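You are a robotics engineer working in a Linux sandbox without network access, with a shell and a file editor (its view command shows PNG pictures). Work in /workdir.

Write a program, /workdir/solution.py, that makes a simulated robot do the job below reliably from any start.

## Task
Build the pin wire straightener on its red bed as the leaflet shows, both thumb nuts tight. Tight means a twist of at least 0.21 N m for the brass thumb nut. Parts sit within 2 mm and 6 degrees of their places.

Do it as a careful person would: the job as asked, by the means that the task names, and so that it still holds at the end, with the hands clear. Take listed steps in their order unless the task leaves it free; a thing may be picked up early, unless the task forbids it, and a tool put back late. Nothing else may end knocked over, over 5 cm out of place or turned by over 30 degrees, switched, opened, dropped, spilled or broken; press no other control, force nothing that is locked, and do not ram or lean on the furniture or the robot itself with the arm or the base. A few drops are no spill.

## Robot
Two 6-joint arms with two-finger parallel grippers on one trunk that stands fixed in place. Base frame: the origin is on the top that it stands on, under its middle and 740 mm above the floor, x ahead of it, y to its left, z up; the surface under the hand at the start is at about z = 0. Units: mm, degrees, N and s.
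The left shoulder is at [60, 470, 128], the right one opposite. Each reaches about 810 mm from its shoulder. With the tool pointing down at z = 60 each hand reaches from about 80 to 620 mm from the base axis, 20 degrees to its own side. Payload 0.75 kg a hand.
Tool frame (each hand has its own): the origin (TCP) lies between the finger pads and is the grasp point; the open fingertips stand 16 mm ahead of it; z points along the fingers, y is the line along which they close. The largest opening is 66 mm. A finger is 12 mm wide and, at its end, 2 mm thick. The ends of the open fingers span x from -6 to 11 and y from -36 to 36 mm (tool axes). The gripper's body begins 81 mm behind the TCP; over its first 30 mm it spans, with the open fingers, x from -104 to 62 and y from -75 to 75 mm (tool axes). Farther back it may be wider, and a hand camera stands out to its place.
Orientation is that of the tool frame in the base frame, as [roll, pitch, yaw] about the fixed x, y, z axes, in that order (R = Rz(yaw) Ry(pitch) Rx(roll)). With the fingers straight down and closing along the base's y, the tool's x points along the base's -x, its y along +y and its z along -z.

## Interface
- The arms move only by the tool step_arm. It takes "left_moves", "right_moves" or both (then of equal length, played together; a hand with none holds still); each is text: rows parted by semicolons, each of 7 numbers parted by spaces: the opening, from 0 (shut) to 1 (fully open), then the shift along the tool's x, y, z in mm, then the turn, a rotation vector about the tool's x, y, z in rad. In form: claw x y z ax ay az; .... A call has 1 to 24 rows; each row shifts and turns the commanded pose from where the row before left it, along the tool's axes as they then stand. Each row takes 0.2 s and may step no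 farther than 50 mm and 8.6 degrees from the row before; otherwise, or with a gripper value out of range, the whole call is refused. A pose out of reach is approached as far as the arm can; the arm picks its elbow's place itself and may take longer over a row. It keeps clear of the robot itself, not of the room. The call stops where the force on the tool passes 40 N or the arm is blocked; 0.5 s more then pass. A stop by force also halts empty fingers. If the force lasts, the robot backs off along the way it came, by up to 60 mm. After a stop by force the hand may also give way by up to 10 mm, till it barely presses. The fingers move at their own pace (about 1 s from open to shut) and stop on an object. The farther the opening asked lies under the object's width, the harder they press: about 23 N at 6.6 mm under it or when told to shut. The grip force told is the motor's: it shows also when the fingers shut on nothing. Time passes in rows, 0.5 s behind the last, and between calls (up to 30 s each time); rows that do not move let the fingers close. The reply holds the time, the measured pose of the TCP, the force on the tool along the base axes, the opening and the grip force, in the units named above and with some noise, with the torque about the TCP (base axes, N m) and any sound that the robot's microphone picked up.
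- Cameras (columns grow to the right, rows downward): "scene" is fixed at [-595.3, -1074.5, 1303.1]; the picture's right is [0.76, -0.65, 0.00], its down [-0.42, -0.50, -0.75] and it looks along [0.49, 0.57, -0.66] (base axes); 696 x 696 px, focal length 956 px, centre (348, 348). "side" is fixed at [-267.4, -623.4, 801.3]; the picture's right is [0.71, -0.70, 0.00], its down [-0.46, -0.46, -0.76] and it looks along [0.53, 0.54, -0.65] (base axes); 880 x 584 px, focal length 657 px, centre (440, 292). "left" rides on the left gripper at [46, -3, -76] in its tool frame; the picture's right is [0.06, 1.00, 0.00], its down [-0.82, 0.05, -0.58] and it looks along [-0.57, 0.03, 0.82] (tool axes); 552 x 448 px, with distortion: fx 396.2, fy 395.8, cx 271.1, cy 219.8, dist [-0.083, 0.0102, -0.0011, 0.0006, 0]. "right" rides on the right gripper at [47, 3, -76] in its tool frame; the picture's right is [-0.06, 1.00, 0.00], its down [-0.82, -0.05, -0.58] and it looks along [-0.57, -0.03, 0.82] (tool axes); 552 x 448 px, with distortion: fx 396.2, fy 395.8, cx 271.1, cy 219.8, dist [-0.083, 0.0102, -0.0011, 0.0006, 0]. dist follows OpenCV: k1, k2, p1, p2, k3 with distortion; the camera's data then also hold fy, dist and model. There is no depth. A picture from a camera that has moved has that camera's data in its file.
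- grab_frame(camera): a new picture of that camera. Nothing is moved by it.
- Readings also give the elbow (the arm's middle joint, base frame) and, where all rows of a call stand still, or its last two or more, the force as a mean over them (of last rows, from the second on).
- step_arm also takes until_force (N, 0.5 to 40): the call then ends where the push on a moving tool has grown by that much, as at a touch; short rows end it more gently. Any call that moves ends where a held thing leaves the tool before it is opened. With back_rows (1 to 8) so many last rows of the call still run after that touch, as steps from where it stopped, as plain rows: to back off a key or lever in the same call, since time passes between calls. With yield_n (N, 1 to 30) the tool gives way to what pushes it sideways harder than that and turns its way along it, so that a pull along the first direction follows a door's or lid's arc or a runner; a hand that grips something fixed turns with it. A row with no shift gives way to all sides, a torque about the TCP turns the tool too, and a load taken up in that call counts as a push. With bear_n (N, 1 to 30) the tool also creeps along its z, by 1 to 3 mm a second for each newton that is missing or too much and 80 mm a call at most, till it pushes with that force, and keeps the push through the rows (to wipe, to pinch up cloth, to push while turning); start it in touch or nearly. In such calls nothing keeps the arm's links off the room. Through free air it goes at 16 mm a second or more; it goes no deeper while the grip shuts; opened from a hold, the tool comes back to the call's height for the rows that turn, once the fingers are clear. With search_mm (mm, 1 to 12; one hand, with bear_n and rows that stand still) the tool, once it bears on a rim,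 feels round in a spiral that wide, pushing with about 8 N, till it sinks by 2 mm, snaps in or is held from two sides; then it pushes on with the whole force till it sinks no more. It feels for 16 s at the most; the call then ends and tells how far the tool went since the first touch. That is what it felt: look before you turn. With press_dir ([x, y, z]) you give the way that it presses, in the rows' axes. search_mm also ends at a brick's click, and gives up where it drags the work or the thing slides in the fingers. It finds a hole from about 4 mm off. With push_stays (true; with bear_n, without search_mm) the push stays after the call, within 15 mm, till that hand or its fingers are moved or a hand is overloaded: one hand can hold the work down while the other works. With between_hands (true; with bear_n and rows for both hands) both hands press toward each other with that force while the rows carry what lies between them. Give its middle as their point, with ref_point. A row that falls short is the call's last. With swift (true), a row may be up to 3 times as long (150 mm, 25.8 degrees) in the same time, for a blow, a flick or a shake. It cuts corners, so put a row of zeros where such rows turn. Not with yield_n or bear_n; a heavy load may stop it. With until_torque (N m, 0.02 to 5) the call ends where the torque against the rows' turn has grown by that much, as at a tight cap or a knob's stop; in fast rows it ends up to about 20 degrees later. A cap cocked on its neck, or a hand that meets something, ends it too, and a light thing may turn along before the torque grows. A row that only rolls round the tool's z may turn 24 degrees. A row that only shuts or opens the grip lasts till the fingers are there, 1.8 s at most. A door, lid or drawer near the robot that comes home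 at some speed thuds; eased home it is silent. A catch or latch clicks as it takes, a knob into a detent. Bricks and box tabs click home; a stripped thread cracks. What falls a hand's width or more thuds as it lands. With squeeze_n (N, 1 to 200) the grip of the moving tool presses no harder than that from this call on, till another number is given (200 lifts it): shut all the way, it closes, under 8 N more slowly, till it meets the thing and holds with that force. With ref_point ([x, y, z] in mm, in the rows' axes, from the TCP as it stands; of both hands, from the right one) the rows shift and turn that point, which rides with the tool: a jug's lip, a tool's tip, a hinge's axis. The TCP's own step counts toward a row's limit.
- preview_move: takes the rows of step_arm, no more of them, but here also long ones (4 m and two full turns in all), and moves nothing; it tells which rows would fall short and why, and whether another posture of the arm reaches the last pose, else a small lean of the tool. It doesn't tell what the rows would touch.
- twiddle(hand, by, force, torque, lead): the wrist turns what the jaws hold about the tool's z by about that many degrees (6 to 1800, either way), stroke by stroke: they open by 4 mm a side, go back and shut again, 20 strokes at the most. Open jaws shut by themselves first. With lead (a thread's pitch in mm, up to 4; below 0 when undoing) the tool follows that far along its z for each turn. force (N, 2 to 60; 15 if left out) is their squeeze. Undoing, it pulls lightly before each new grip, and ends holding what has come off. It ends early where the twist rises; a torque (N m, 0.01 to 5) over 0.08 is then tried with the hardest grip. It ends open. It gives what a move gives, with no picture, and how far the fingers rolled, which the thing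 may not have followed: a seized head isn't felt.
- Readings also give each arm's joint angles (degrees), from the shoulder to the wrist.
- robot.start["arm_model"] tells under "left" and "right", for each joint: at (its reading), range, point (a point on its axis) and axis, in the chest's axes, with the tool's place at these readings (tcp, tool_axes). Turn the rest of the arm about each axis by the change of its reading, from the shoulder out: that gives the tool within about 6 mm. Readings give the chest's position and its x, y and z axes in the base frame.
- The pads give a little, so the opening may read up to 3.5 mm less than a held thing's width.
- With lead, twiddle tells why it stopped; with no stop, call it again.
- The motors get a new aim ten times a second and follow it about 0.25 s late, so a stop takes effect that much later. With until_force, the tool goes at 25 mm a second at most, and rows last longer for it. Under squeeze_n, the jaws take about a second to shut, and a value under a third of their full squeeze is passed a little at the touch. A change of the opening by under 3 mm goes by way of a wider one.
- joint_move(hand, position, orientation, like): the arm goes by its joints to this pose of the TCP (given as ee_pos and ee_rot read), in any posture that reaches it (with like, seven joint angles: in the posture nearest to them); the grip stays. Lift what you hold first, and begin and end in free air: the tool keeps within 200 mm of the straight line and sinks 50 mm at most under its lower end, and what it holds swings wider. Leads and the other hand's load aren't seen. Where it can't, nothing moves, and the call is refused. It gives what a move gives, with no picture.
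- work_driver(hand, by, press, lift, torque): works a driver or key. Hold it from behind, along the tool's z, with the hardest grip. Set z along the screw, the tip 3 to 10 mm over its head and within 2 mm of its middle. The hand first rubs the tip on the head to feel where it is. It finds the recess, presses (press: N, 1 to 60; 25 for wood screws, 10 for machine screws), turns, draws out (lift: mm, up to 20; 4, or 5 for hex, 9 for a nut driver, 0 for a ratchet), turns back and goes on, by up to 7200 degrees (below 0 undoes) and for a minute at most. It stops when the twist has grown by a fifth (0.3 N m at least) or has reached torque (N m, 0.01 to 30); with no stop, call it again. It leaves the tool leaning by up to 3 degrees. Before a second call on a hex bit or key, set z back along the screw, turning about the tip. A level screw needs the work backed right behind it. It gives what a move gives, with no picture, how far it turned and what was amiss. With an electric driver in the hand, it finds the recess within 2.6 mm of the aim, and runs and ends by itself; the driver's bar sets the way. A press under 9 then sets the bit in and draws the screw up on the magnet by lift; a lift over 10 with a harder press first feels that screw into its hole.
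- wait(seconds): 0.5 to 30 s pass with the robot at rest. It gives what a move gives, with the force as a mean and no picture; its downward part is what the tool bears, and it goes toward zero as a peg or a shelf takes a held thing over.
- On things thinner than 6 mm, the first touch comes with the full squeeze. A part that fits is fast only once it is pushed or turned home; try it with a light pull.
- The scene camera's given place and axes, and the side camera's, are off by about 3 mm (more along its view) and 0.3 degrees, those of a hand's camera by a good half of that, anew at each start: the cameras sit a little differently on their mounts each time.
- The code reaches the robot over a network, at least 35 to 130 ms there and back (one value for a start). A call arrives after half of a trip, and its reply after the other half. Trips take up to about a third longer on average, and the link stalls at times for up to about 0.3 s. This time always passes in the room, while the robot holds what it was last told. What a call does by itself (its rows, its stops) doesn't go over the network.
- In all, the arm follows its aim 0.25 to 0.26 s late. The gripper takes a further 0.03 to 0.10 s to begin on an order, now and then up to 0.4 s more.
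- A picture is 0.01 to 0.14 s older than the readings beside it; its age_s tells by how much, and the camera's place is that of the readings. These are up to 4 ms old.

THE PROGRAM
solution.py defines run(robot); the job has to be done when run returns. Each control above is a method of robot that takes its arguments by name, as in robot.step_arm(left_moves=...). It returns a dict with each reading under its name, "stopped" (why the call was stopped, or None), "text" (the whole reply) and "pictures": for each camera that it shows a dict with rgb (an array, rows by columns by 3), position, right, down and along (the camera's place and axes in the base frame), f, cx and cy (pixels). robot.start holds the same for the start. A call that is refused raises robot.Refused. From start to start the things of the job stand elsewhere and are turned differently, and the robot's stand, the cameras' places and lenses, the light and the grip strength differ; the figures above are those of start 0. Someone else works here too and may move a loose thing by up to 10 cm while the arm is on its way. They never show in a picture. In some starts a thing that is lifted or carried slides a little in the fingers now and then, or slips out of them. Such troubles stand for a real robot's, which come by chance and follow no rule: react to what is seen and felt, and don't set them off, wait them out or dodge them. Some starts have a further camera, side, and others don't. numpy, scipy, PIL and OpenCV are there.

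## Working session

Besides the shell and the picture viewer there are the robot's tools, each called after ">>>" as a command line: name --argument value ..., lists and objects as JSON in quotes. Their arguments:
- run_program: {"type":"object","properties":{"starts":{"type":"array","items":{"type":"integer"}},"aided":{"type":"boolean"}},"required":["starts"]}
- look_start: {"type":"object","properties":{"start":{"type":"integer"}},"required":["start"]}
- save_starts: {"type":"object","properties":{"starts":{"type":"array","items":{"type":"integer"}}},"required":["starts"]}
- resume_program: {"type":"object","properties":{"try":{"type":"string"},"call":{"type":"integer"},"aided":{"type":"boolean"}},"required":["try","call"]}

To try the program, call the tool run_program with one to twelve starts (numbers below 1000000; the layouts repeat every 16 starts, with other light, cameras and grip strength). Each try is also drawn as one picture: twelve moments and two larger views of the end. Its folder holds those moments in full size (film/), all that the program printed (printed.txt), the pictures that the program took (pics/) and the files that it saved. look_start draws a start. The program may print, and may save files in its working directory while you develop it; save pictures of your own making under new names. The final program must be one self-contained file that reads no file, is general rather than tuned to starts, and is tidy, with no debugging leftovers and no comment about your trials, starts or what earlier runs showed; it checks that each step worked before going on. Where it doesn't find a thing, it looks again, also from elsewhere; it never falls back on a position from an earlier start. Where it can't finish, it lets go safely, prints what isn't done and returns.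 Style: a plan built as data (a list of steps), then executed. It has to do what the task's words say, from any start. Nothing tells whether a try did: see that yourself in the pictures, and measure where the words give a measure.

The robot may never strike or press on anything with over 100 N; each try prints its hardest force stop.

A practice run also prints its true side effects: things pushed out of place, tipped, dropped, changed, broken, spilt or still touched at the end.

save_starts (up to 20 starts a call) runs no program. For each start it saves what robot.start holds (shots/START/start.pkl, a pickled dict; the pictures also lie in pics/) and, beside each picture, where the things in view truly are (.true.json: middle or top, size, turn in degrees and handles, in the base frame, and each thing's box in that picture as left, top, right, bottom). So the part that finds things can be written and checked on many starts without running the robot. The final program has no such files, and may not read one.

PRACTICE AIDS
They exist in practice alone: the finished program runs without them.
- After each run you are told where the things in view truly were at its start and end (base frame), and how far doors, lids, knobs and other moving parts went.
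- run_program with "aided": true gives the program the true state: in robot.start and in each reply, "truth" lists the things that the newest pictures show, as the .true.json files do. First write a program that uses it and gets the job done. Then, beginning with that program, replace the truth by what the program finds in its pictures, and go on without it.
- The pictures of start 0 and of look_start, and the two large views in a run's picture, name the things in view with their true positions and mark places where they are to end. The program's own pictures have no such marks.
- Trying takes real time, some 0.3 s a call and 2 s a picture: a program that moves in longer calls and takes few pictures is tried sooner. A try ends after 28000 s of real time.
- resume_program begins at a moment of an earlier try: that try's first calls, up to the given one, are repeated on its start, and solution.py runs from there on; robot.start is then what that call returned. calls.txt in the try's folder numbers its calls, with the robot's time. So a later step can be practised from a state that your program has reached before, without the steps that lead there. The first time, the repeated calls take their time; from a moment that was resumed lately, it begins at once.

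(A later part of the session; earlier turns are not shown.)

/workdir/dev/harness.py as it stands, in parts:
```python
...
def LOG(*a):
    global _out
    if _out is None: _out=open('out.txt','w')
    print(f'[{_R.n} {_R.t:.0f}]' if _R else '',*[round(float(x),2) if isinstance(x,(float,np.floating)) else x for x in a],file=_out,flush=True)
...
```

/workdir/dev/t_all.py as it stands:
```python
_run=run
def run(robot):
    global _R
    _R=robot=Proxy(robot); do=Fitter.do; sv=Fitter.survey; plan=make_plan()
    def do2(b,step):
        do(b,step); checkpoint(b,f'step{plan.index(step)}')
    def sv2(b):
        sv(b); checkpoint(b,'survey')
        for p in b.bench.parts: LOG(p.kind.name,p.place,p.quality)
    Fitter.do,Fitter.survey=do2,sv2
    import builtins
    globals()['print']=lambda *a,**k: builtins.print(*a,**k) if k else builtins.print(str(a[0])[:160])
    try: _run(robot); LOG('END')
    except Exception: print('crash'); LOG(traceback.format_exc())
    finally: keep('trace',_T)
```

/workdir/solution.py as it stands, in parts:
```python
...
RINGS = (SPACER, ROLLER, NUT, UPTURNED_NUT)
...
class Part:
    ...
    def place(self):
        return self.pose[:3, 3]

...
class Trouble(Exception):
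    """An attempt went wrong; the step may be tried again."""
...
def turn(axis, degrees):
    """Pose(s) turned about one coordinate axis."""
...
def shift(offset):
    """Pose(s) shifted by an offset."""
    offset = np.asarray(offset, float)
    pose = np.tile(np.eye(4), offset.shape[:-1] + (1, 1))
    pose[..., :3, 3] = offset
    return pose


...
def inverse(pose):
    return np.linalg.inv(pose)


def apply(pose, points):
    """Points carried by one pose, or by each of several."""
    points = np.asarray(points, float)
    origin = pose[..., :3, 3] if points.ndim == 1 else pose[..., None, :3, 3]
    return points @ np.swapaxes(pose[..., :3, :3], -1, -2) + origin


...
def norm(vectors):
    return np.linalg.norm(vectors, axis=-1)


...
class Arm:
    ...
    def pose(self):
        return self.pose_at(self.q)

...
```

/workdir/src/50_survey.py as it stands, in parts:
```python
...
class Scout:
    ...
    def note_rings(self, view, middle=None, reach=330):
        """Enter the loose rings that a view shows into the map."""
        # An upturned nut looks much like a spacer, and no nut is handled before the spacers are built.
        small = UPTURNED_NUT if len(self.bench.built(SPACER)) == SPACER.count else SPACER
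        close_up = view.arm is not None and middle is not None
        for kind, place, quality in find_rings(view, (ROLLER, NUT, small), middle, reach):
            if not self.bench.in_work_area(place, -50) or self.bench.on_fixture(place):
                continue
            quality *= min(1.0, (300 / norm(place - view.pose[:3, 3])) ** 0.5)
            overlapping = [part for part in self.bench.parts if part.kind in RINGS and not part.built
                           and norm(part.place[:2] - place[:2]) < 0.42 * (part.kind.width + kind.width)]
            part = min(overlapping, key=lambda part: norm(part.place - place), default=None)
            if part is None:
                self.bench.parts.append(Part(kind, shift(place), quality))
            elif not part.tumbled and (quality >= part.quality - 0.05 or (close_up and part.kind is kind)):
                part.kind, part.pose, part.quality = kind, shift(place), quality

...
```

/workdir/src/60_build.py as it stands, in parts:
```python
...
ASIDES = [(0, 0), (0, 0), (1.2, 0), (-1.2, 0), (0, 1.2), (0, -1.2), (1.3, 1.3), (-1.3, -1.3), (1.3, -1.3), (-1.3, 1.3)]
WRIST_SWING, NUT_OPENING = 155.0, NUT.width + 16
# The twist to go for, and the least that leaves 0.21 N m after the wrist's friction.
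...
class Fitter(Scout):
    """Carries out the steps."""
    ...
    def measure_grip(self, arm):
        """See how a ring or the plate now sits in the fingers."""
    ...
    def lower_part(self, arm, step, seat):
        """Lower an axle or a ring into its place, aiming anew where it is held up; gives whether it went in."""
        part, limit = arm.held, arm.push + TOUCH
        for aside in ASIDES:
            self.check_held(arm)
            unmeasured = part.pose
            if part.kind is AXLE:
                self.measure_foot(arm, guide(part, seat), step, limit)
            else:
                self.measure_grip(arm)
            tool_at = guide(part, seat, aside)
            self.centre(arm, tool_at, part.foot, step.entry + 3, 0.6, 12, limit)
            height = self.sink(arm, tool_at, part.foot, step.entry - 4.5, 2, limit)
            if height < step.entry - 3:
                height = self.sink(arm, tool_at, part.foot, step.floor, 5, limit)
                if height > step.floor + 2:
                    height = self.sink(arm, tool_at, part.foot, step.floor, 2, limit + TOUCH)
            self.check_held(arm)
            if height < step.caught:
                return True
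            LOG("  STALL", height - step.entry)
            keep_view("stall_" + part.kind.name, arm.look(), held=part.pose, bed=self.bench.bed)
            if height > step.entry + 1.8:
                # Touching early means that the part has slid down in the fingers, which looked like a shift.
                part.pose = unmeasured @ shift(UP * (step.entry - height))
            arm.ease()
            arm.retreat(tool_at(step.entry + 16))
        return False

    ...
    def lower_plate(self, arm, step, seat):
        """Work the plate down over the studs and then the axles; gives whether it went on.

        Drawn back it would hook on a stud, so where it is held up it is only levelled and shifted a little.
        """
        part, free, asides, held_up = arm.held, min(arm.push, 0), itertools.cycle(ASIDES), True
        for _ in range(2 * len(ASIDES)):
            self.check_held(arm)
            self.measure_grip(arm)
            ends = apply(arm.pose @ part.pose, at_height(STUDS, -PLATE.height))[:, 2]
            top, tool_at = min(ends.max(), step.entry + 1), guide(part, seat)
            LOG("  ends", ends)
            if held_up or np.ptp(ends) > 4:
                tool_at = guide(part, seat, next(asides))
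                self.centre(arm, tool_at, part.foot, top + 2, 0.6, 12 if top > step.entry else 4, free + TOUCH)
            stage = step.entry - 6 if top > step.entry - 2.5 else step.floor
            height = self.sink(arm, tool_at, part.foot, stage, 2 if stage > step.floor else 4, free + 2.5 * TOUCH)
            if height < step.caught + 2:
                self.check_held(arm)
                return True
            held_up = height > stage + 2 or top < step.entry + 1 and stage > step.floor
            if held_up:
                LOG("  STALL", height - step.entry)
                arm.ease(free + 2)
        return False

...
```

```bash
cd /workdir && python3 - <<'E'
import re
p='src/50_survey.py'; s=open(p).read()
old='''            overlapping = [part for part in self.bench.parts if part.kind in RINGS and not part.built
                           and norm(part.place[:2] - place[:2]) < 0.42 * (part.kind.width + kind.width)]
'''
new='''            # A ring seen from as far as the fixed cameras are may be placed two centimetres wrong.
            overlapping = [part for part in self.bench.parts if part.kind in RINGS and not part.built
                           and norm(part.place[:2] - place[:2]) < 0.42 * (part.kind.width + kind.width)
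                           + 12 * (part.kind is kind and min(quality, part.quality) < 0.55)]
'''
assert old in s; open(p,'w').write(s.replace(old,new))
p='src/60_build.py'; s=open(p).read()
old='''        Drawn back it would hook on a stud, so where it is held up it is only levelled and shifted a little.
        """'''
new='''        Drawn back it would hook on a stud, so where it is held up it is only levelled and shifted a little.
        That turns it in the fingers; once the hand leans far, the plate has to be let go and taken anew.
        """'''
assert old in s; s=s.replace(old,new)
old='''            self.measure_grip(arm)
            ends = apply('''
new='''            self.measure_grip(arm)
            if -part.pose[2, 2] < np.cos(np.radians(PLATE_LEAN)):
                break
            ends = apply('''
assert old in s; s=s.replace(old,new)
old='''WRIST_SWING, NUT_OPENING ='''
new='''PLATE_LEAN = 35.0  # the most at which the hand's camera stays clear of the plate and the studs
WRIST_SWING, NUT_OPENING ='''
assert old in s; s=s.replace(old,new,1)
open(p,'w').write(s)
E
cat > dev/t_plate.py <<'E'
# dev only: the first lowering of the plate is aimed wrong, so that it hangs on a stud or an axle
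_k=int(os.getcwd().split('start')[-1]); _lp=Fitter.lower_plate; _first=[True]; _guide=guide
def _lp2(b,arm,step,seat):
    if not _first[0]: return _lp(b,arm,step,seat)
    _first[0]=False; mode=_k%3; LOG('INJECT plate',mode)
    pivot=shift([0,98*(1 if mode else -1),0])
    def wrong(held,seat,aside=(0,0)):
        if mode<2: return _guide(held,seat@pivot@turn('z',0.8*(-1)**_k)@inverse(pivot))
        low=apply(arm.pose,held.foot)[2]<65
        return _guide(held,seat@turn('z',1.0*low),(1.5*low,2.0*low))
    globals()['guide']=wrong
    ease=arm.ease
    def ease2(*a):
        ease(*a)
        if mode==2: raise Trouble('injected let-go')
    arm.ease=ease2
    try: return _lp(b,arm,step,seat)
    finally: globals()['guide']=_guide; del arm.ease
Fitter.lower_plate=_lp2
E
./build.sh dev/harness.py dev/t_all.py dev/t_plate.py && python3 dev/resurvey.py 2>&1 | grep "^\[" | head -1; cat dev/rep.py | head -30
```

```text
import sys,glob,re,numpy as np
for d in sorted(glob.glob(f'/workdir/runs/{sys.argv[1]}_*'),key=lambda d:int(d.split('start')[-1])):
    L=open(d+'/out.txt').read(); tw=[]
    for m in re.finditer(r'tighten [-\d.]+ \[([^\]]*)\]',L):
        a=np.array(m.group(1).split(),float); tw.append(round(float(np.convolve(a,np.ones(3)/3,'valid').max()),2) if len(a)>2 else round(float(a.max()),2))
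    tr=[re.sub(r'the arm was stopped in row \d+ \(\w+ hand\): ','',t)[:44] for t in re.findall(r'TROUBLE (.*)',L)]
    nuts=re.findall(r'  nut ([\d.]+) ([\d.]+)',L)
    print(d.split('start')[-1],'END' if 'END' in L else 'NOEND','stalls',L.count('STALL'),'twist',tw,'last',nuts[-1] if nuts else None,'snd',re.findall(r'heard: (\w+)',L),tr)
```

>>> run_program --starts '[159,151,153,148,144,146,149,157,152,145,155,158]'

```text
start 159: the program ran to its end; ended at 1187 s after 1091 calls; force stops 0; side effects: none; picture: runs/030_start159/film.png
truly, at the start (base frame, mm): roller axle middle [380.0, 374.0, 34.0], turned -90.0 degrees; brass spacer middle [225.0, 58.0, 5.0], turned -146.0 degrees; grooved roller middle [121.0, 1.0, 9.0], turned 15.0 degrees; roller axle middle [380.0, 332.0, 34.0], turned -90.0 degrees; brass spacer middle [238.0, 430.0, 5.0], turned -53.0 degrees; grooved roller middle [257.0, -293.0, 9.0], turned 80.0 degrees; roller axle middle [380.0, 290.0, 34.0], turned -90.0 degrees; brass spacer middle [392.0, 157.0, 5.0], turned 172.0 degrees; grooved roller middle [443.0, -37.0, 9.0], turned 32.0 degrees; roller axle middle [380.0, 248.0, 34.0], turned -90.0 degrees; brass spacer middle [423.0, 206.0, 5.0], turned -65.0 degrees; grooved roller middle [224.0, -12.0, 9.0], turned -50.0 degrees; roller axle middle [380.0, 206.0, 34.0], turned -90.0 degrees; brass spacer middle [274.0, 250.0, 5.0], turned -173.0 degrees; grooved roller middle [534.0, -251.0, 9.0], turned 117.0 degrees; black bridge plate middle [400.0, -280.0, 21.0], turned -90.0 degrees
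truly, at the end (base frame, mm): roller axle middle [348.0, 66.0, 32.0], turned -122.0 degrees; brass spacer middle [347.0, -46.0, 25.0], turned -165.0 degrees; grooved roller middle [313.0, 38.0, 38.0], turned 90.0 degrees; roller axle middle [313.0, 38.0, 32.0], turned -124.0 degrees; brass spacer middle [348.0, 67.0, 25.0], turned -101.0 degrees; grooved roller middle [348.0, -45.0, 38.0], turned 147.0 degrees; roller axle middle [348.0, 10.0, 32.0], turned -125.0 degrees; brass spacer middle [312.0, -18.0, 25.0], turned 50.0 degrees; grooved roller middle [347.0, 11.0, 38.0], turned 61.0 degrees; roller axle middle [313.0, -18.0, 32.0], turned -127.0 degrees; brass spacer middle [348.0, 10.0, 25.0], turned 46.0 degrees; grooved roller middle [313.0, -18.0, 38.0], turned -110.0 degrees; roller axle middle [348.0, -46.0, 32.0], turned -125.0 degrees; brass spacer middle [313.0, 38.0, 25.0], turned 179.0 degrees; grooved roller middle [348.0, 67.0, 38.0], turned 177.0 degrees; black bridge plate middle [331.0, 11.0, 51.0], turned -90.0 degrees

start 151: the program ran to its end; ended at 1190 s after 1093 calls; force stops 0; side effects: none; picture: runs/030_start151/film.png
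truly, at the start (base frame, mm): roller axle middle [330.0, 324.0, 34.0], turned -90.0 degrees; brass spacer middle [398.0, 63.0, 5.0], turned -50.0 degrees; grooved roller middle [412.0, -36.0, 9.0], turned -88.0 degrees; roller axle middle [330.0, 282.0, 34.0], turned -90.0 degrees; brass spacer middle [107.0, 208.0, 5.0], turned -130.0 degrees; grooved roller middle [33.0, -98.0, 9.0], turned 163.0 degrees; roller axle middle [330.0, 240.0, 34.0], turned -90.0 degrees; brass spacer middle [171.0, -104.0, 5.0], turned 59.0 degrees; grooved roller middle [235.0, -273.0, 9.0], turned 117.0 degrees; roller axle middle [330.0, 198.0, 34.0], turned -90.0 degrees; brass spacer middle [272.0, 385.0, 5.0], turned -5.0 degrees; grooved roller middle [389.0, -108.0, 9.0], turned -36.0 degrees; roller axle middle [330.0, 156.0, 34.0], turned -90.0 degrees; brass spacer middle [187.0, -156.0, 5.0], turned -29.0 degrees; grooved roller middle [193.0, -402.0, 9.0], turned -137.0 degrees; black bridge plate middle [350.0, -330.0, 21.0], turned -90.0 degrees
truly, at the end (base frame, mm): roller axle middle [298.0, 16.0, 32.0], turned -123.0 degrees; brass spacer middle [297.0, -40.0, 25.0], turned -50.0 degrees; grooved roller middle [262.0, -68.0, 38.0], turned -118.0 degrees; roller axle middle [262.0, -12.0, 32.0], turned -136.0 degrees; brass spacer middle [263.0, -12.0, 25.0], turned -114.0 degrees; grooved roller middle [263.0, -12.0, 38.0], turned 89.0 degrees; roller axle middle [297.0, -40.0, 32.0], turned -134.0 degrees; brass spacer middle [262.0, -68.0, 25.0], turned 37.0 degrees; grooved roller middle [298.0, -96.0, 38.0], turned 179.0 degrees; roller axle middle [262.0, -68.0, 32.0], turned -134.0 degrees; brass spacer middle [298.0, 16.0, 25.0], turned -43.0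 degrees; grooved roller middle [297.0, -39.0, 38.0], turned -72.0 degrees; roller axle middle [297.0, -96.0, 32.0], turned -144.0 degrees; brass spacer middle [298.0, -96.0, 25.0], turned -35.0 degrees; grooved roller middle [298.0, 16.0, 38.0], turned 51.0 degrees; black bridge plate middle [279.0, -40.0, 51.0], turned -90.0 degrees

start 153: the program ran to its end; ended at 1360 s after 1182 calls; force stops 0; side effects: none; picture: runs/030_start153/film.png
truly, at the start (base frame, mm): roller axle middle [380.0, 374.0, 34.0], turned -90.0 degrees; brass spacer middle [412.0, -33.0, 5.0], turned -149.0 degrees; grooved roller middle [206.0, -248.0, 9.0], turned 68.0 degrees; roller axle middle [380.0, 332.0, 34.0], turned -90.0 degrees; brass spacer middle [199.0, 289.0, 5.0], turned -108.0 degrees; grooved roller middle [239.0, -433.0, 9.0], turned 133.0 degrees; roller axle middle [380.0, 290.0, 34.0], turned -90.0 degrees; brass spacer middle [415.0, 66.0, 5.0], turned -134.0 degrees; grooved roller middle [196.0, -162.0, 9.0], turned -74.0 degrees; roller axle middle [380.0, 248.0, 34.0], turned -90.0 degrees; brass spacer middle [247.0, 310.0, 5.0], turned -43.0 degrees; grooved roller middle [288.0, -151.0, 9.0], turned -151.0 degrees; roller axle middle [380.0, 206.0, 34.0], turned -90.0 degrees; brass spacer middle [162.0, 43.0, 5.0], turned -118.0 degrees; grooved roller middle [264.0, 21.0, 9.0], turned -54.0 degrees; black bridge plate middle [400.0, -280.0, 21.0], turned -90.0 degrees
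truly, at the end (base frame, mm): roller axle middle [348.0, 66.0, 32.0], turned -126.0 degrees; brass spacer middle [348.0, -46.0, 25.0], turned -110.0 degrees; grooved roller middle [348.0, -46.0, 38.0], turned -89.0 degrees; roller axle middle [312.0, 38.0, 32.0], turned -124.0 degrees; brass spacer middle [312.0, 38.0, 25.0], turned -117.0 degrees; grooved roller middle [348.0, 66.0, 38.0], turned -85.0 degrees; roller axle middle [348.0, 10.0, 32.0], turned -125.0 degrees; brass spacer middle [312.0, -18.0, 25.0], turned -156.0 degrees; grooved roller middle [312.0, 38.0, 38.0], turned -21.0 degrees; roller axle middle [312.0, -18.0, 32.0], turned -124.0 degrees; brass spacer middle [348.0, 66.0, 25.0], turned -58.0 degrees; grooved roller middle [312.0, -18.0, 38.0], turned 164.0 degrees; roller axle middle [348.0, -46.0, 32.0], turned -138.0 degrees; brass spacer middle [348.0, 10.0, 25.0], turned -103.0 degrees; grooved roller middle [348.0, 10.0, 38.0], turned -129.0 degrees; black bridge plate middle [331.0, 9.0, 51.0], turned -90.0 degrees

start 148: the program ran to its end; ended at 1714 s after 1566 calls; force stops 0; side effects: none; picture: runs/030_start148/film.png
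truly, at the start (base frame, mm): roller axle middle [380.0, 374.0, 34.0], turned -90.0 degrees; brass spacer middle [262.0, 135.0, 5.0], turned 112.0 degrees; grooved roller middle [336.0, -408.0, 9.0], turned -85.0 degrees; roller axle middle [380.0, 332.0, 34.0], turned -90.0 degrees; brass spacer middle [115.0, 186.0, 5.0], turned -49.0 degrees; grooved roller middle [241.0, -200.0, 9.0], turned -64.0 degrees; roller axle middle [380.0, 290.0, 34.0], turned -90.0 degrees; brass spacer middle [226.0, 221.0, 5.0], turned -137.0 degrees; grooved roller middle [112.0, -78.0, 9.0], turned -153.0 degrees; roller axle middle [380.0, 248.0, 34.0], turned -90.0 degrees; brass spacer middle [337.0, 230.0, 5.0], turned 16.0 degrees; grooved roller middle [249.0, 25.0, 9.0], turned 130.0 degrees; roller axle middle [380.0, 206.0, 34.0], turned -90.0 degrees; brass spacer middle [306.0, 291.0, 5.0], turned -134.0 degrees; grooved roller middle [314.0, -173.0, 9.0], turned 2.0 degrees; black bridge plate middle [400.0, -280.0, 21.0], turned -90.0 degrees
truly, at the end (base frame, mm): roller axle middle [348.0, 66.0, 32.0], turned -124.0 degrees; brass spacer middle [348.0, -46.0, 25.0], turned 80.0 degrees; grooved roller middle [348.0, 66.0, 38.0], turned 5.0 degrees; roller axle middle [313.0, 38.0, 32.0], turned 109.0 degrees; brass spacer middle [313.0, 38.0, 25.0], turned -34.0 degrees; grooved roller middle [348.0, -47.0, 38.0], turned -11.0 degrees; roller axle middle [347.0, 10.0, 32.0], turned -124.0 degrees; brass spacer middle [347.0, 10.0, 25.0], turned -145.0 degrees; grooved roller middle [313.0, 38.0, 38.0], turned -118.0 degrees; roller axle middle [313.0, -18.0, 32.0], turned -124.0 degrees; brass spacer middle [313.0, -18.0, 25.0], turned -46.0 degrees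; grooved roller middle [347.0, 10.0, 38.0], turned 103.0 degrees; roller axle middle [348.0, -46.0, 32.0], turned -137.0 degrees; brass spacer middle [348.0, 66.0, 25.0], turned -157.0 degrees; grooved roller middle [313.0, -18.0, 38.0], turned -29.0 degrees; black bridge plate middle [330.0, 10.0, 51.0], turned -90.0 degrees

start 144: the program ran to its end; ended at 1130 s after 989 calls; force stops 0; side effects: none; picture: runs/030_start144/film.png
truly, at the start (base frame, mm): roller axle middle [330.0, 374.0, 34.0], turned -90.0 degrees; brass spacer middle [195.0, 316.0, 5.0], turned -106.0 degrees; grooved roller middle [185.0, -158.0, 9.0], turned -65.0 degrees; roller axle middle [330.0, 332.0, 34.0], turned -90.0 degrees; brass spacer middle [183.0, 76.0, 5.0], turned -138.0 degrees; grooved roller middle [421.0, -298.0, 9.0], turned 11.0 degrees; roller axle middle [330.0, 290.0, 34.0], turned -90.0 degrees; brass spacer middle [80.0, 233.0, 5.0], turned -74.0 degrees; grooved roller middle [98.0, -321.0, 9.0], turned 170.0 degrees; roller axle middle [330.0, 248.0, 34.0], turned -90.0 degrees; brass spacer middle [271.0, 338.0, 5.0], turned 104.0 degrees; grooved roller middle [218.0, -348.0, 9.0], turned -75.0 degrees; roller axle middle [330.0, 206.0, 34.0], turned -90.0 degrees; brass spacer middle [345.0, 60.0, 5.0], turned -140.0 degrees; grooved roller middle [110.0, -16.0, 9.0], turned 1.0 degrees; black bridge plate middle [350.0, -280.0, 21.0], turned -90.0 degrees
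truly, at the end (base frame, mm): roller axle middle [298.0, 66.0, 32.0], turned -123.0 degrees; brass spacer middle [262.0, 38.0, 25.0], turned -105.0 degrees; grooved roller middle [263.0, -18.0, 38.0], turned -125.0 degrees; roller axle middle [262.0, 38.0, 32.0], turned -125.0 degrees; brass spacer middle [262.0, -18.0, 25.0], turned -107.0 degrees; grooved roller middle [262.0, 38.0, 38.0], turned -57.0 degrees; roller axle middle [297.0, 10.0, 32.0], turned -123.0 degrees; brass spacer middle [298.0, 10.0, 25.0], turned -43.0 degrees; grooved roller middle [298.0, 67.0, 38.0], turned -32.0 degrees; roller axle middle [262.0, -18.0, 32.0], turned -113.0 degrees; brass spacer middle [298.0, 66.0, 25.0], turned 45.0 degrees; grooved roller middle [297.0, -46.0, 38.0], turned -5.0 degrees; roller axle middle [297.0, -46.0, 32.0], turned -88.0 degrees; brass spacer middle [298.0, -46.0, 25.0], turned -12.0 degrees; grooved roller middle [298.0, 10.0, 38.0], turned 54.0 degrees; black bridge plate middle [279.0, 10.0, 51.0], turned -90.0 degrees

start 146: the program ran to its end; ended at 1225 s after 1119 calls; force stops 0; side effects: none; picture: runs/030_start146/film.png
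truly, at the start (base frame, mm): roller axle middle [380.0, 424.0, 34.0], turned -90.0 degrees; brass spacer middle [256.0, 493.0, 5.0], turned -143.0 degrees; grooved roller middle [262.0, 201.0, 9.0], turned -12.0 degrees; roller axle middle [380.0, 382.0, 34.0], turned -90.0 degrees; brass spacer middle [458.0, 102.0, 5.0], turned 75.0 degrees; grooved roller middle [279.0, -152.0, 9.0], turned 108.0 degrees; roller axle middle [380.0, 340.0, 34.0], turned -90.0 degrees; brass spacer middle [251.0, -41.0, 5.0], turned -76.0 degrees; grooved roller middle [241.0, -311.0, 9.0], turned 168.0 degrees; roller axle middle [380.0, 298.0, 34.0], turned -90.0 degrees; brass spacer middle [459.0, 47.0, 5.0], turned -143.0 degrees; grooved roller middle [181.0, -13.0, 9.0], turned 26.0 degrees; roller axle middle [380.0, 256.0, 34.0], turned -90.0 degrees; brass spacer middle [108.0, 203.0, 5.0], turned -74.0 degrees; grooved roller middle [305.0, -219.0, 9.0], turned -86.0 degrees; black bridge plate middle [400.0, -230.0, 21.0], turned -90.0 degrees
truly, at the end (base frame, mm): roller axle middle [347.0, 116.0, 32.0], turned -129.0 degrees; brass spacer middle [348.0, 116.0, 25.0], turned 157.0 degrees; grooved roller middle [348.0, 60.0, 38.0], turned 33.0 degrees; roller axle middle [313.0, 88.0, 32.0], turned -127.0 degrees; brass spacer middle [348.0, 60.0, 25.0], turned 68.0 degrees; grooved roller middle [313.0, 88.0, 38.0], turned 169.0 degrees; roller axle middle [348.0, 60.0, 32.0], turned -121.0 degrees; brass spacer middle [347.0, 4.0, 25.0], turned -91.0 degrees; grooved roller middle [347.0, 116.0, 38.0], turned 164.0 degrees; roller axle middle [312.0, 32.0, 32.0], turned -125.0 degrees; brass spacer middle [312.0, 32.0, 25.0], turned -151.0 degrees;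 grooved roller middle [312.0, 33.0, 38.0], turned 114.0 degrees; roller axle middle [347.0, 4.0, 32.0], turned -124.0 degrees; brass spacer middle [312.0, 88.0, 25.0], turned -43.0 degrees; grooved roller middle [347.0, 4.0, 38.0], turned 153.0 degrees; black bridge plate middle [331.0, 61.0, 51.0], turned -90.0 degrees

start 149: the program ran to its end; ended at 1410 s after 1185 calls; force stops 0; side effects: none; picture: runs/030_start149/film.png
truly, at the start (base frame, mm): roller axle middle [380.0, 474.0, 34.0], turned -90.0 degrees; brass spacer middle [416.0, 345.0, 5.0], turned -18.0 degrees; grooved roller middle [174.0, 153.0, 9.0], turned -57.0 degrees; roller axle middle [380.0, 432.0, 34.0], turned -90.0 degrees; brass spacer middle [398.0, 258.0, 5.0], turned 130.0 degrees; grooved roller middle [179.0, -105.0, 9.0], turned -38.0 degrees; roller axle middle [380.0, 390.0, 34.0], turned -90.0 degrees; brass spacer middle [58.0, 187.0, 5.0], turned 1.0 degrees; grooved roller middle [171.0, -292.0, 9.0], turned 103.0 degrees; roller axle middle [380.0, 348.0, 34.0], turned -90.0 degrees; brass spacer middle [236.0, 323.0, 5.0], turned -61.0 degrees; grooved roller middle [186.0, -186.0, 9.0], turned 91.0 degrees; roller axle middle [380.0, 306.0, 34.0], turned -90.0 degrees; brass spacer middle [453.0, 82.0, 5.0], turned 49.0 degrees; grooved roller middle [295.0, -162.0, 9.0], turned -48.0 degrees; black bridge plate middle [400.0, -180.0, 21.0], turned -90.0 degrees
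truly, at the end (base frame, mm): roller axle middle [347.0, 166.0, 32.0], turned -135.0 degrees; grooved roller middle [348.0, 110.0, 38.0], turned 13.0 degrees; roller axle middle [313.0, 138.0, 32.0], turned -130.0 degrees; brass spacer middle [313.0, 82.0, 25.0], turned 3.0 degrees; grooved roller middle [313.0, 81.0, 38.0], turned 52.0 degrees; roller axle middle [347.0, 110.0, 32.0], turned -125.0 degrees; brass spacer middle [347.0, 166.0, 25.0], turned 44.0 degrees; grooved roller middle [348.0, 166.0, 38.0], turned -91.0 degrees; roller axle middle [313.0, 82.0, 32.0], turned -125.0 degrees; brass spacer middle [348.0, 109.0, 25.0], turned -68.0 degrees; grooved roller middle [348.0, 55.0, 38.0], turned -68.0 degrees; roller axle middle [348.0, 54.0, 32.0], turned -112.0 degrees; brass spacer middle [347.0, 54.0, 25.0], turned 44.0 degrees; grooved roller middle [313.0, 138.0, 38.0], turned 4.0 degrees; black bridge plate middle [330.0, 110.0, 51.0], turned -90.0 degrees; brass thumb nut middle [330.0, 12.0, 62.0], turned -21.0 degrees

start 157: the program ran to its end; ended at 2585 s after 2679 calls; force stops 0; side effects: none; picture: runs/030_start157/film.png
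truly, at the start (base frame, mm): roller axle middle [380.0, 574.0, 34.0], turned -90.0 degrees; brass spacer middle [553.0, 441.0, 5.0], turned -59.0 degrees; grooved roller middle [208.0, -190.0, 9.0], turned 19.0 degrees; roller axle middle [380.0, 532.0, 34.0], turned -90.0 degrees; brass spacer middle [280.0, 434.0, 5.0], turned 30.0 degrees; grooved roller middle [326.0, -39.0, 9.0], turned 105.0 degrees; roller axle middle [380.0, 490.0, 34.0], turned -90.0 degrees; brass spacer middle [267.0, 312.0, 5.0], turned -112.0 degrees; grooved roller middle [297.0, -134.0, 9.0], turned -37.0 degrees; roller axle middle [380.0, 448.0, 34.0], turned -90.0 degrees; brass spacer middle [252.0, 494.0, 5.0], turned -41.0 degrees; grooved roller middle [250.0, 109.0, 9.0], turned -22.0 degrees; roller axle middle [380.0, 406.0, 34.0], turned -90.0 degrees; brass spacer middle [445.0, 387.0, 5.0], turned 32.0 degrees; grooved roller middle [45.0, 158.0, 9.0], turned 158.0 degrees; black bridge plate middle [400.0, -80.0, 21.0], turned -90.0 degrees
truly, at the end (base frame, mm): roller axle middle [348.0, 266.0, 32.0], turned -147.0 degrees; grooved roller middle [348.0, 266.0, 38.0], turned 124.0 degrees; roller axle middle [312.0, 238.0, 32.0], turned -148.0 degrees; brass spacer middle [348.0, 210.0, 25.0], turned 53.0 degrees; grooved roller middle [311.0, 182.0, 38.0], turned 180.0 degrees; roller axle middle [347.0, 210.0, 32.0], turned -143.0 degrees; brass spacer middle [347.0, 154.0, 25.0], turned -179.0 degrees; grooved roller middle [347.0, 155.0, 38.0], turned -142.0 degrees; roller axle middle [312.0, 182.0, 32.0], turned -145.0 degrees; brass spacer middle [313.0, 238.0, 25.0], turned -62.0 degrees; grooved roller middle [347.0, 210.0, 38.0], turned -1.0 degrees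; roller axle middle [347.0, 154.0, 32.0], turned -125.0 degrees; brass spacer middle [312.0, 182.0, 25.0], turned -58.0 degrees; grooved roller middle [312.0, 238.0, 38.0], turned -127.0 degrees; black bridge plate middle [328.0, 209.0, 62.0], turned -88.0 degrees; brass thumb nut middle [330.0, 112.0, 64.0], turned 162.0 degrees
Stopped because the thumb nut does not go into its place. Not done: put the thumb nut at (0, 98) on the bed; tighten the thumb nut at (0, 98) on the bed.

start 152: the program ran to its end; ended at 1152 s after 1023 calls; force stops 0; side effects: none; picture: runs/030_start152/film.png
truly, at the start (base frame, mm): roller axle middle [330.0, 324.0, 34.0], turned -90.0 degrees; brass spacer middle [221.0, 92.0, 5.0], turned 177.0 degrees; grooved roller middle [83.0, -337.0, 9.0], turned 152.0 degrees; roller axle middle [330.0, 282.0, 34.0], turned -90.0 degrees; brass spacer middle [205.0, 52.0, 5.0], turned 16.0 degrees; grooved roller middle [190.0, -50.0, 9.0], turned -134.0 degrees; roller axle middle [330.0, 240.0, 34.0], turned -90.0 degrees; brass spacer middle [225.0, 136.0, 5.0], turned -127.0 degrees; grooved roller middle [270.0, -199.0, 9.0], turned -88.0 degrees; roller axle middle [330.0, 198.0, 34.0], turned -90.0 degrees; brass spacer middle [90.0, -117.0, 5.0], turned 168.0 degrees; grooved roller middle [172.0, -371.0, 9.0], turned 86.0 degrees; roller axle middle [330.0, 156.0, 34.0], turned -90.0 degrees; brass spacer middle [144.0, 5.0, 5.0], turned -29.0 degrees; grooved roller middle [359.0, -161.0, 9.0], turned -68.0 degrees; black bridge plate middle [350.0, -330.0, 21.0], turned -90.0 degrees
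truly, at the end (base frame, mm): roller axle middle [298.0, 16.0, 32.0], turned -126.0 degrees; brass spacer middle [298.0, -40.0, 25.0], turned 133.0 degrees; grooved roller middle [298.0, 16.0, 38.0], turned -80.0 degrees; roller axle middle [263.0, -12.0, 32.0], turned -133.0 degrees; brass spacer middle [298.0, -96.0, 25.0], turned 45.0 degrees; grooved roller middle [298.0, -40.0, 38.0], turned 165.0 degrees; roller axle middle [298.0, -40.0, 32.0], turned -135.0 degrees; brass spacer middle [263.0, -12.0, 25.0], turned -104.0 degrees; grooved roller middle [263.0, -68.0, 38.0], turned -170.0 degrees; roller axle middle [263.0, -68.0, 32.0], turned -143.0 degrees; brass spacer middle [297.0, 16.0, 25.0], turned 147.0 degrees; grooved roller middle [297.0, -96.0, 38.0], turned 168.0 degrees; roller axle middle [298.0, -96.0, 32.0], turned -150.0 degrees; brass spacer middle [263.0, -68.0, 25.0], turned -44.0 degrees; grooved roller middle [262.0, -11.0, 38.0], turned -90.0 degrees; black bridge plate middle [281.0, -39.0, 51.0], turned -90.0 degrees

start 145: the program ran to its end; ended at 1569 s after 1462 calls; force stops 0; side effects: none; picture: runs/030_start145/film.png
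truly, at the start (base frame, mm): roller axle middle [330.0, 324.0, 34.0], turned -90.0 degrees; brass spacer middle [271.0, 144.0, 5.0], turned -109.0 degrees; grooved roller middle [101.0, -238.0, 9.0], turned 156.0 degrees; roller axle middle [330.0, 282.0, 34.0], turned -90.0 degrees; brass spacer middle [422.0, 221.0, 5.0], turned -99.0 degrees; grooved roller middle [378.0, -128.0, 9.0], turned -108.0 degrees; roller axle middle [330.0, 240.0, 34.0], turned -90.0 degrees; brass spacer middle [521.0, 268.0, 5.0], turned 171.0 degrees; grooved roller middle [156.0, -25.0, 9.0], turned -124.0 degrees; roller axle middle [330.0, 198.0, 34.0], turned -90.0 degrees; brass spacer middle [192.0, 63.0, 5.0], turned 156.0 degrees; grooved roller middle [207.0, -452.0, 9.0], turned 40.0 degrees; roller axle middle [330.0, 156.0, 34.0], turned -90.0 degrees; brass spacer middle [217.0, 170.0, 5.0], turned -12.0 degrees; grooved roller middle [163.0, -156.0, 9.0], turned 146.0 degrees; black bridge plate middle [350.0, -330.0, 21.0], turned -90.0 degrees
truly, at the end (base frame, mm): roller axle middle [297.0, 16.0, 32.0], turned -120.0 degrees; brass spacer middle [263.0, -68.0, 25.0], turned -154.0 degrees; grooved roller middle [298.0, -96.0, 38.0], turned 179.0 degrees; roller axle middle [262.0, -12.0, 32.0], turned -133.0 degrees; brass spacer middle [263.0, -12.0, 25.0], turned -120.0 degrees; grooved roller middle [297.0, -41.0, 38.0], turned 178.0 degrees; roller axle middle [297.0, -40.0, 32.0], turned -134.0 degrees; brass spacer middle [297.0, 16.0, 25.0], turned 135.0 degrees; grooved roller middle [262.0, -68.0, 38.0], turned 169.0 degrees; roller axle middle [262.0, -68.0, 32.0], turned -144.0 degrees; brass spacer middle [298.0, -96.0, 25.0], turned 140.0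 degrees; grooved roller middle [297.0, 16.0, 38.0], turned -110.0 degrees; roller axle middle [298.0, -96.0, 32.0], turned -148.0 degrees; brass spacer middle [298.0, -40.0, 25.0], turned 42.0 degrees; grooved roller middle [262.0, -12.0, 38.0], turned 71.0 degrees; black bridge plate middle [280.0, -40.0, 51.0], turned -90.0 degrees

start 155: the program ran to its end; ended at 1149 s after 1023 calls; force stops 0; side effects: none; picture: runs/030_start155/film.png
truly, at the start (base frame, mm): roller axle middle [330.0, 324.0, 34.0], turned -90.0 degrees; brass spacer middle [150.0, -16.0, 5.0], turned -18.0 degrees; grooved roller middle [407.0, -150.0, 9.0], turned -87.0 degrees; roller axle middle [330.0, 282.0, 34.0], turned -90.0 degrees; brass spacer middle [351.0, 70.0, 5.0], turned -53.0 degrees; grooved roller middle [465.0, -300.0, 9.0], turned -132.0 degrees; roller axle middle [330.0, 240.0, 34.0], turned -90.0 degrees; brass spacer middle [248.0, 232.0, 5.0], turned 55.0 degrees; grooved roller middle [231.0, -328.0, 9.0], turned 58.0 degrees; roller axle middle [330.0, 198.0, 34.0], turned -90.0 degrees; brass spacer middle [199.0, 154.0, 5.0], turned -120.0 degrees; grooved roller middle [155.0, 67.0, 9.0], turned 63.0 degrees; roller axle middle [330.0, 156.0, 34.0], turned -90.0 degrees; brass spacer middle [290.0, 110.0, 5.0], turned -48.0 degrees; grooved roller middle [136.0, -187.0, 9.0], turned 34.0 degrees; black bridge plate middle [350.0, -330.0, 21.0], turned -90.0 degrees
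truly, at the end (base frame, mm): roller axle middle [297.0, 16.0, 32.0], turned -124.0 degrees; brass spacer middle [297.0, -96.0, 25.0], turned -39.0 degrees; grooved roller middle [298.0, -40.0, 38.0], turned -138.0 degrees; roller axle middle [263.0, -12.0, 32.0], turned -135.0 degrees; brass spacer middle [263.0, -68.0, 25.0], turned 52.0 degrees; grooved roller middle [297.0, 16.0, 38.0], turned -102.0 degrees; roller axle middle [298.0, -40.0, 32.0], turned -135.0 degrees; brass spacer middle [297.0, 16.0, 25.0], turned 48.0 degrees; grooved roller middle [297.0, -95.0, 38.0], turned 127.0 degrees; roller axle middle [263.0, -68.0, 32.0], turned -77.0 degrees; brass spacer middle [263.0, -12.0, 25.0], turned -112.0 degrees; grooved roller middle [263.0, -12.0, 38.0], turned 108.0 degrees; roller axle middle [297.0, -96.0, 32.0], turned -148.0 degrees; brass spacer middle [298.0, -40.0, 25.0], turned -17.0 degrees; grooved roller middle [263.0, -68.0, 38.0], turned -34.0 degrees; black bridge plate middle [281.0, -39.0, 51.0], turned -90.0 degrees

start 158: the program ran to its end; ended at 1149 s after 1042 calls; force stops 0; side effects: none; picture: runs/030_start158/film.png
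truly, at the start (base frame, mm): roller axle middle [380.0, 324.0, 34.0], turned -90.0 degrees; brass spacer middle [355.0, 374.0, 5.0], turned 6.0 degrees; grooved roller middle [226.0, -455.0, 9.0], turned -149.0 degrees; roller axle middle [380.0, 282.0, 34.0], turned -90.0 degrees; brass spacer middle [421.0, -185.0, 5.0], turned -118.0 degrees; grooved roller middle [176.0, -282.0, 9.0], turned 17.0 degrees; roller axle middle [380.0, 240.0, 34.0], turned -90.0 degrees; brass spacer middle [156.0, 47.0, 5.0], turned -98.0 degrees; grooved roller middle [217.0, -97.0, 9.0], turned 71.0 degrees; roller axle middle [380.0, 198.0, 34.0], turned -90.0 degrees; brass spacer middle [222.0, 359.0, 5.0], turned -138.0 degrees; grooved roller middle [563.0, -364.0, 9.0], turned 59.0 degrees; roller axle middle [380.0, 156.0, 34.0], turned -90.0 degrees; brass spacer middle [575.0, 232.0, 5.0], turned 5.0 degrees; grooved roller middle [112.0, -79.0, 9.0], turned 68.0 degrees; black bridge plate middle [400.0, -330.0, 21.0], turned -90.0 degrees
truly, at the end (base frame, mm): roller axle middle [348.0, 17.0, 32.0], turned -123.0 degrees; brass spacer middle [348.0, 16.0, 25.0], turned -9.0 degrees; grooved roller middle [348.0, 17.0, 38.0], turned 23.0 degrees; roller axle middle [313.0, -12.0, 32.0], turned -132.0 degrees; brass spacer middle [347.0, -96.0, 25.0], turned -125.0 degrees; grooved roller middle [313.0, -12.0, 38.0], turned -45.0 degrees; roller axle middle [348.0, -40.0, 32.0], turned -137.0 degrees; grooved roller middle [348.0, -40.0, 38.0], turned 3.0 degrees; roller axle middle [313.0, -68.0, 32.0], turned -150.0 degrees; brass spacer middle [313.0, -12.0, 25.0], turned -71.0 degrees; grooved roller middle [347.0, -96.0, 38.0], turned -84.0 degrees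; roller axle middle [347.0, -96.0, 32.0], turned -149.0 degrees; grooved roller middle [312.0, -68.0, 38.0], turned 0.0 degrees; black bridge plate middle [331.0, -39.0, 51.0], turned -90.0 degrees; brass thumb nut middle [330.0, -138.0, 62.0], turned -45.0 degrees; brass thumb nut middle [330.0, 58.0, 62.0], turned -70.0 degrees
```

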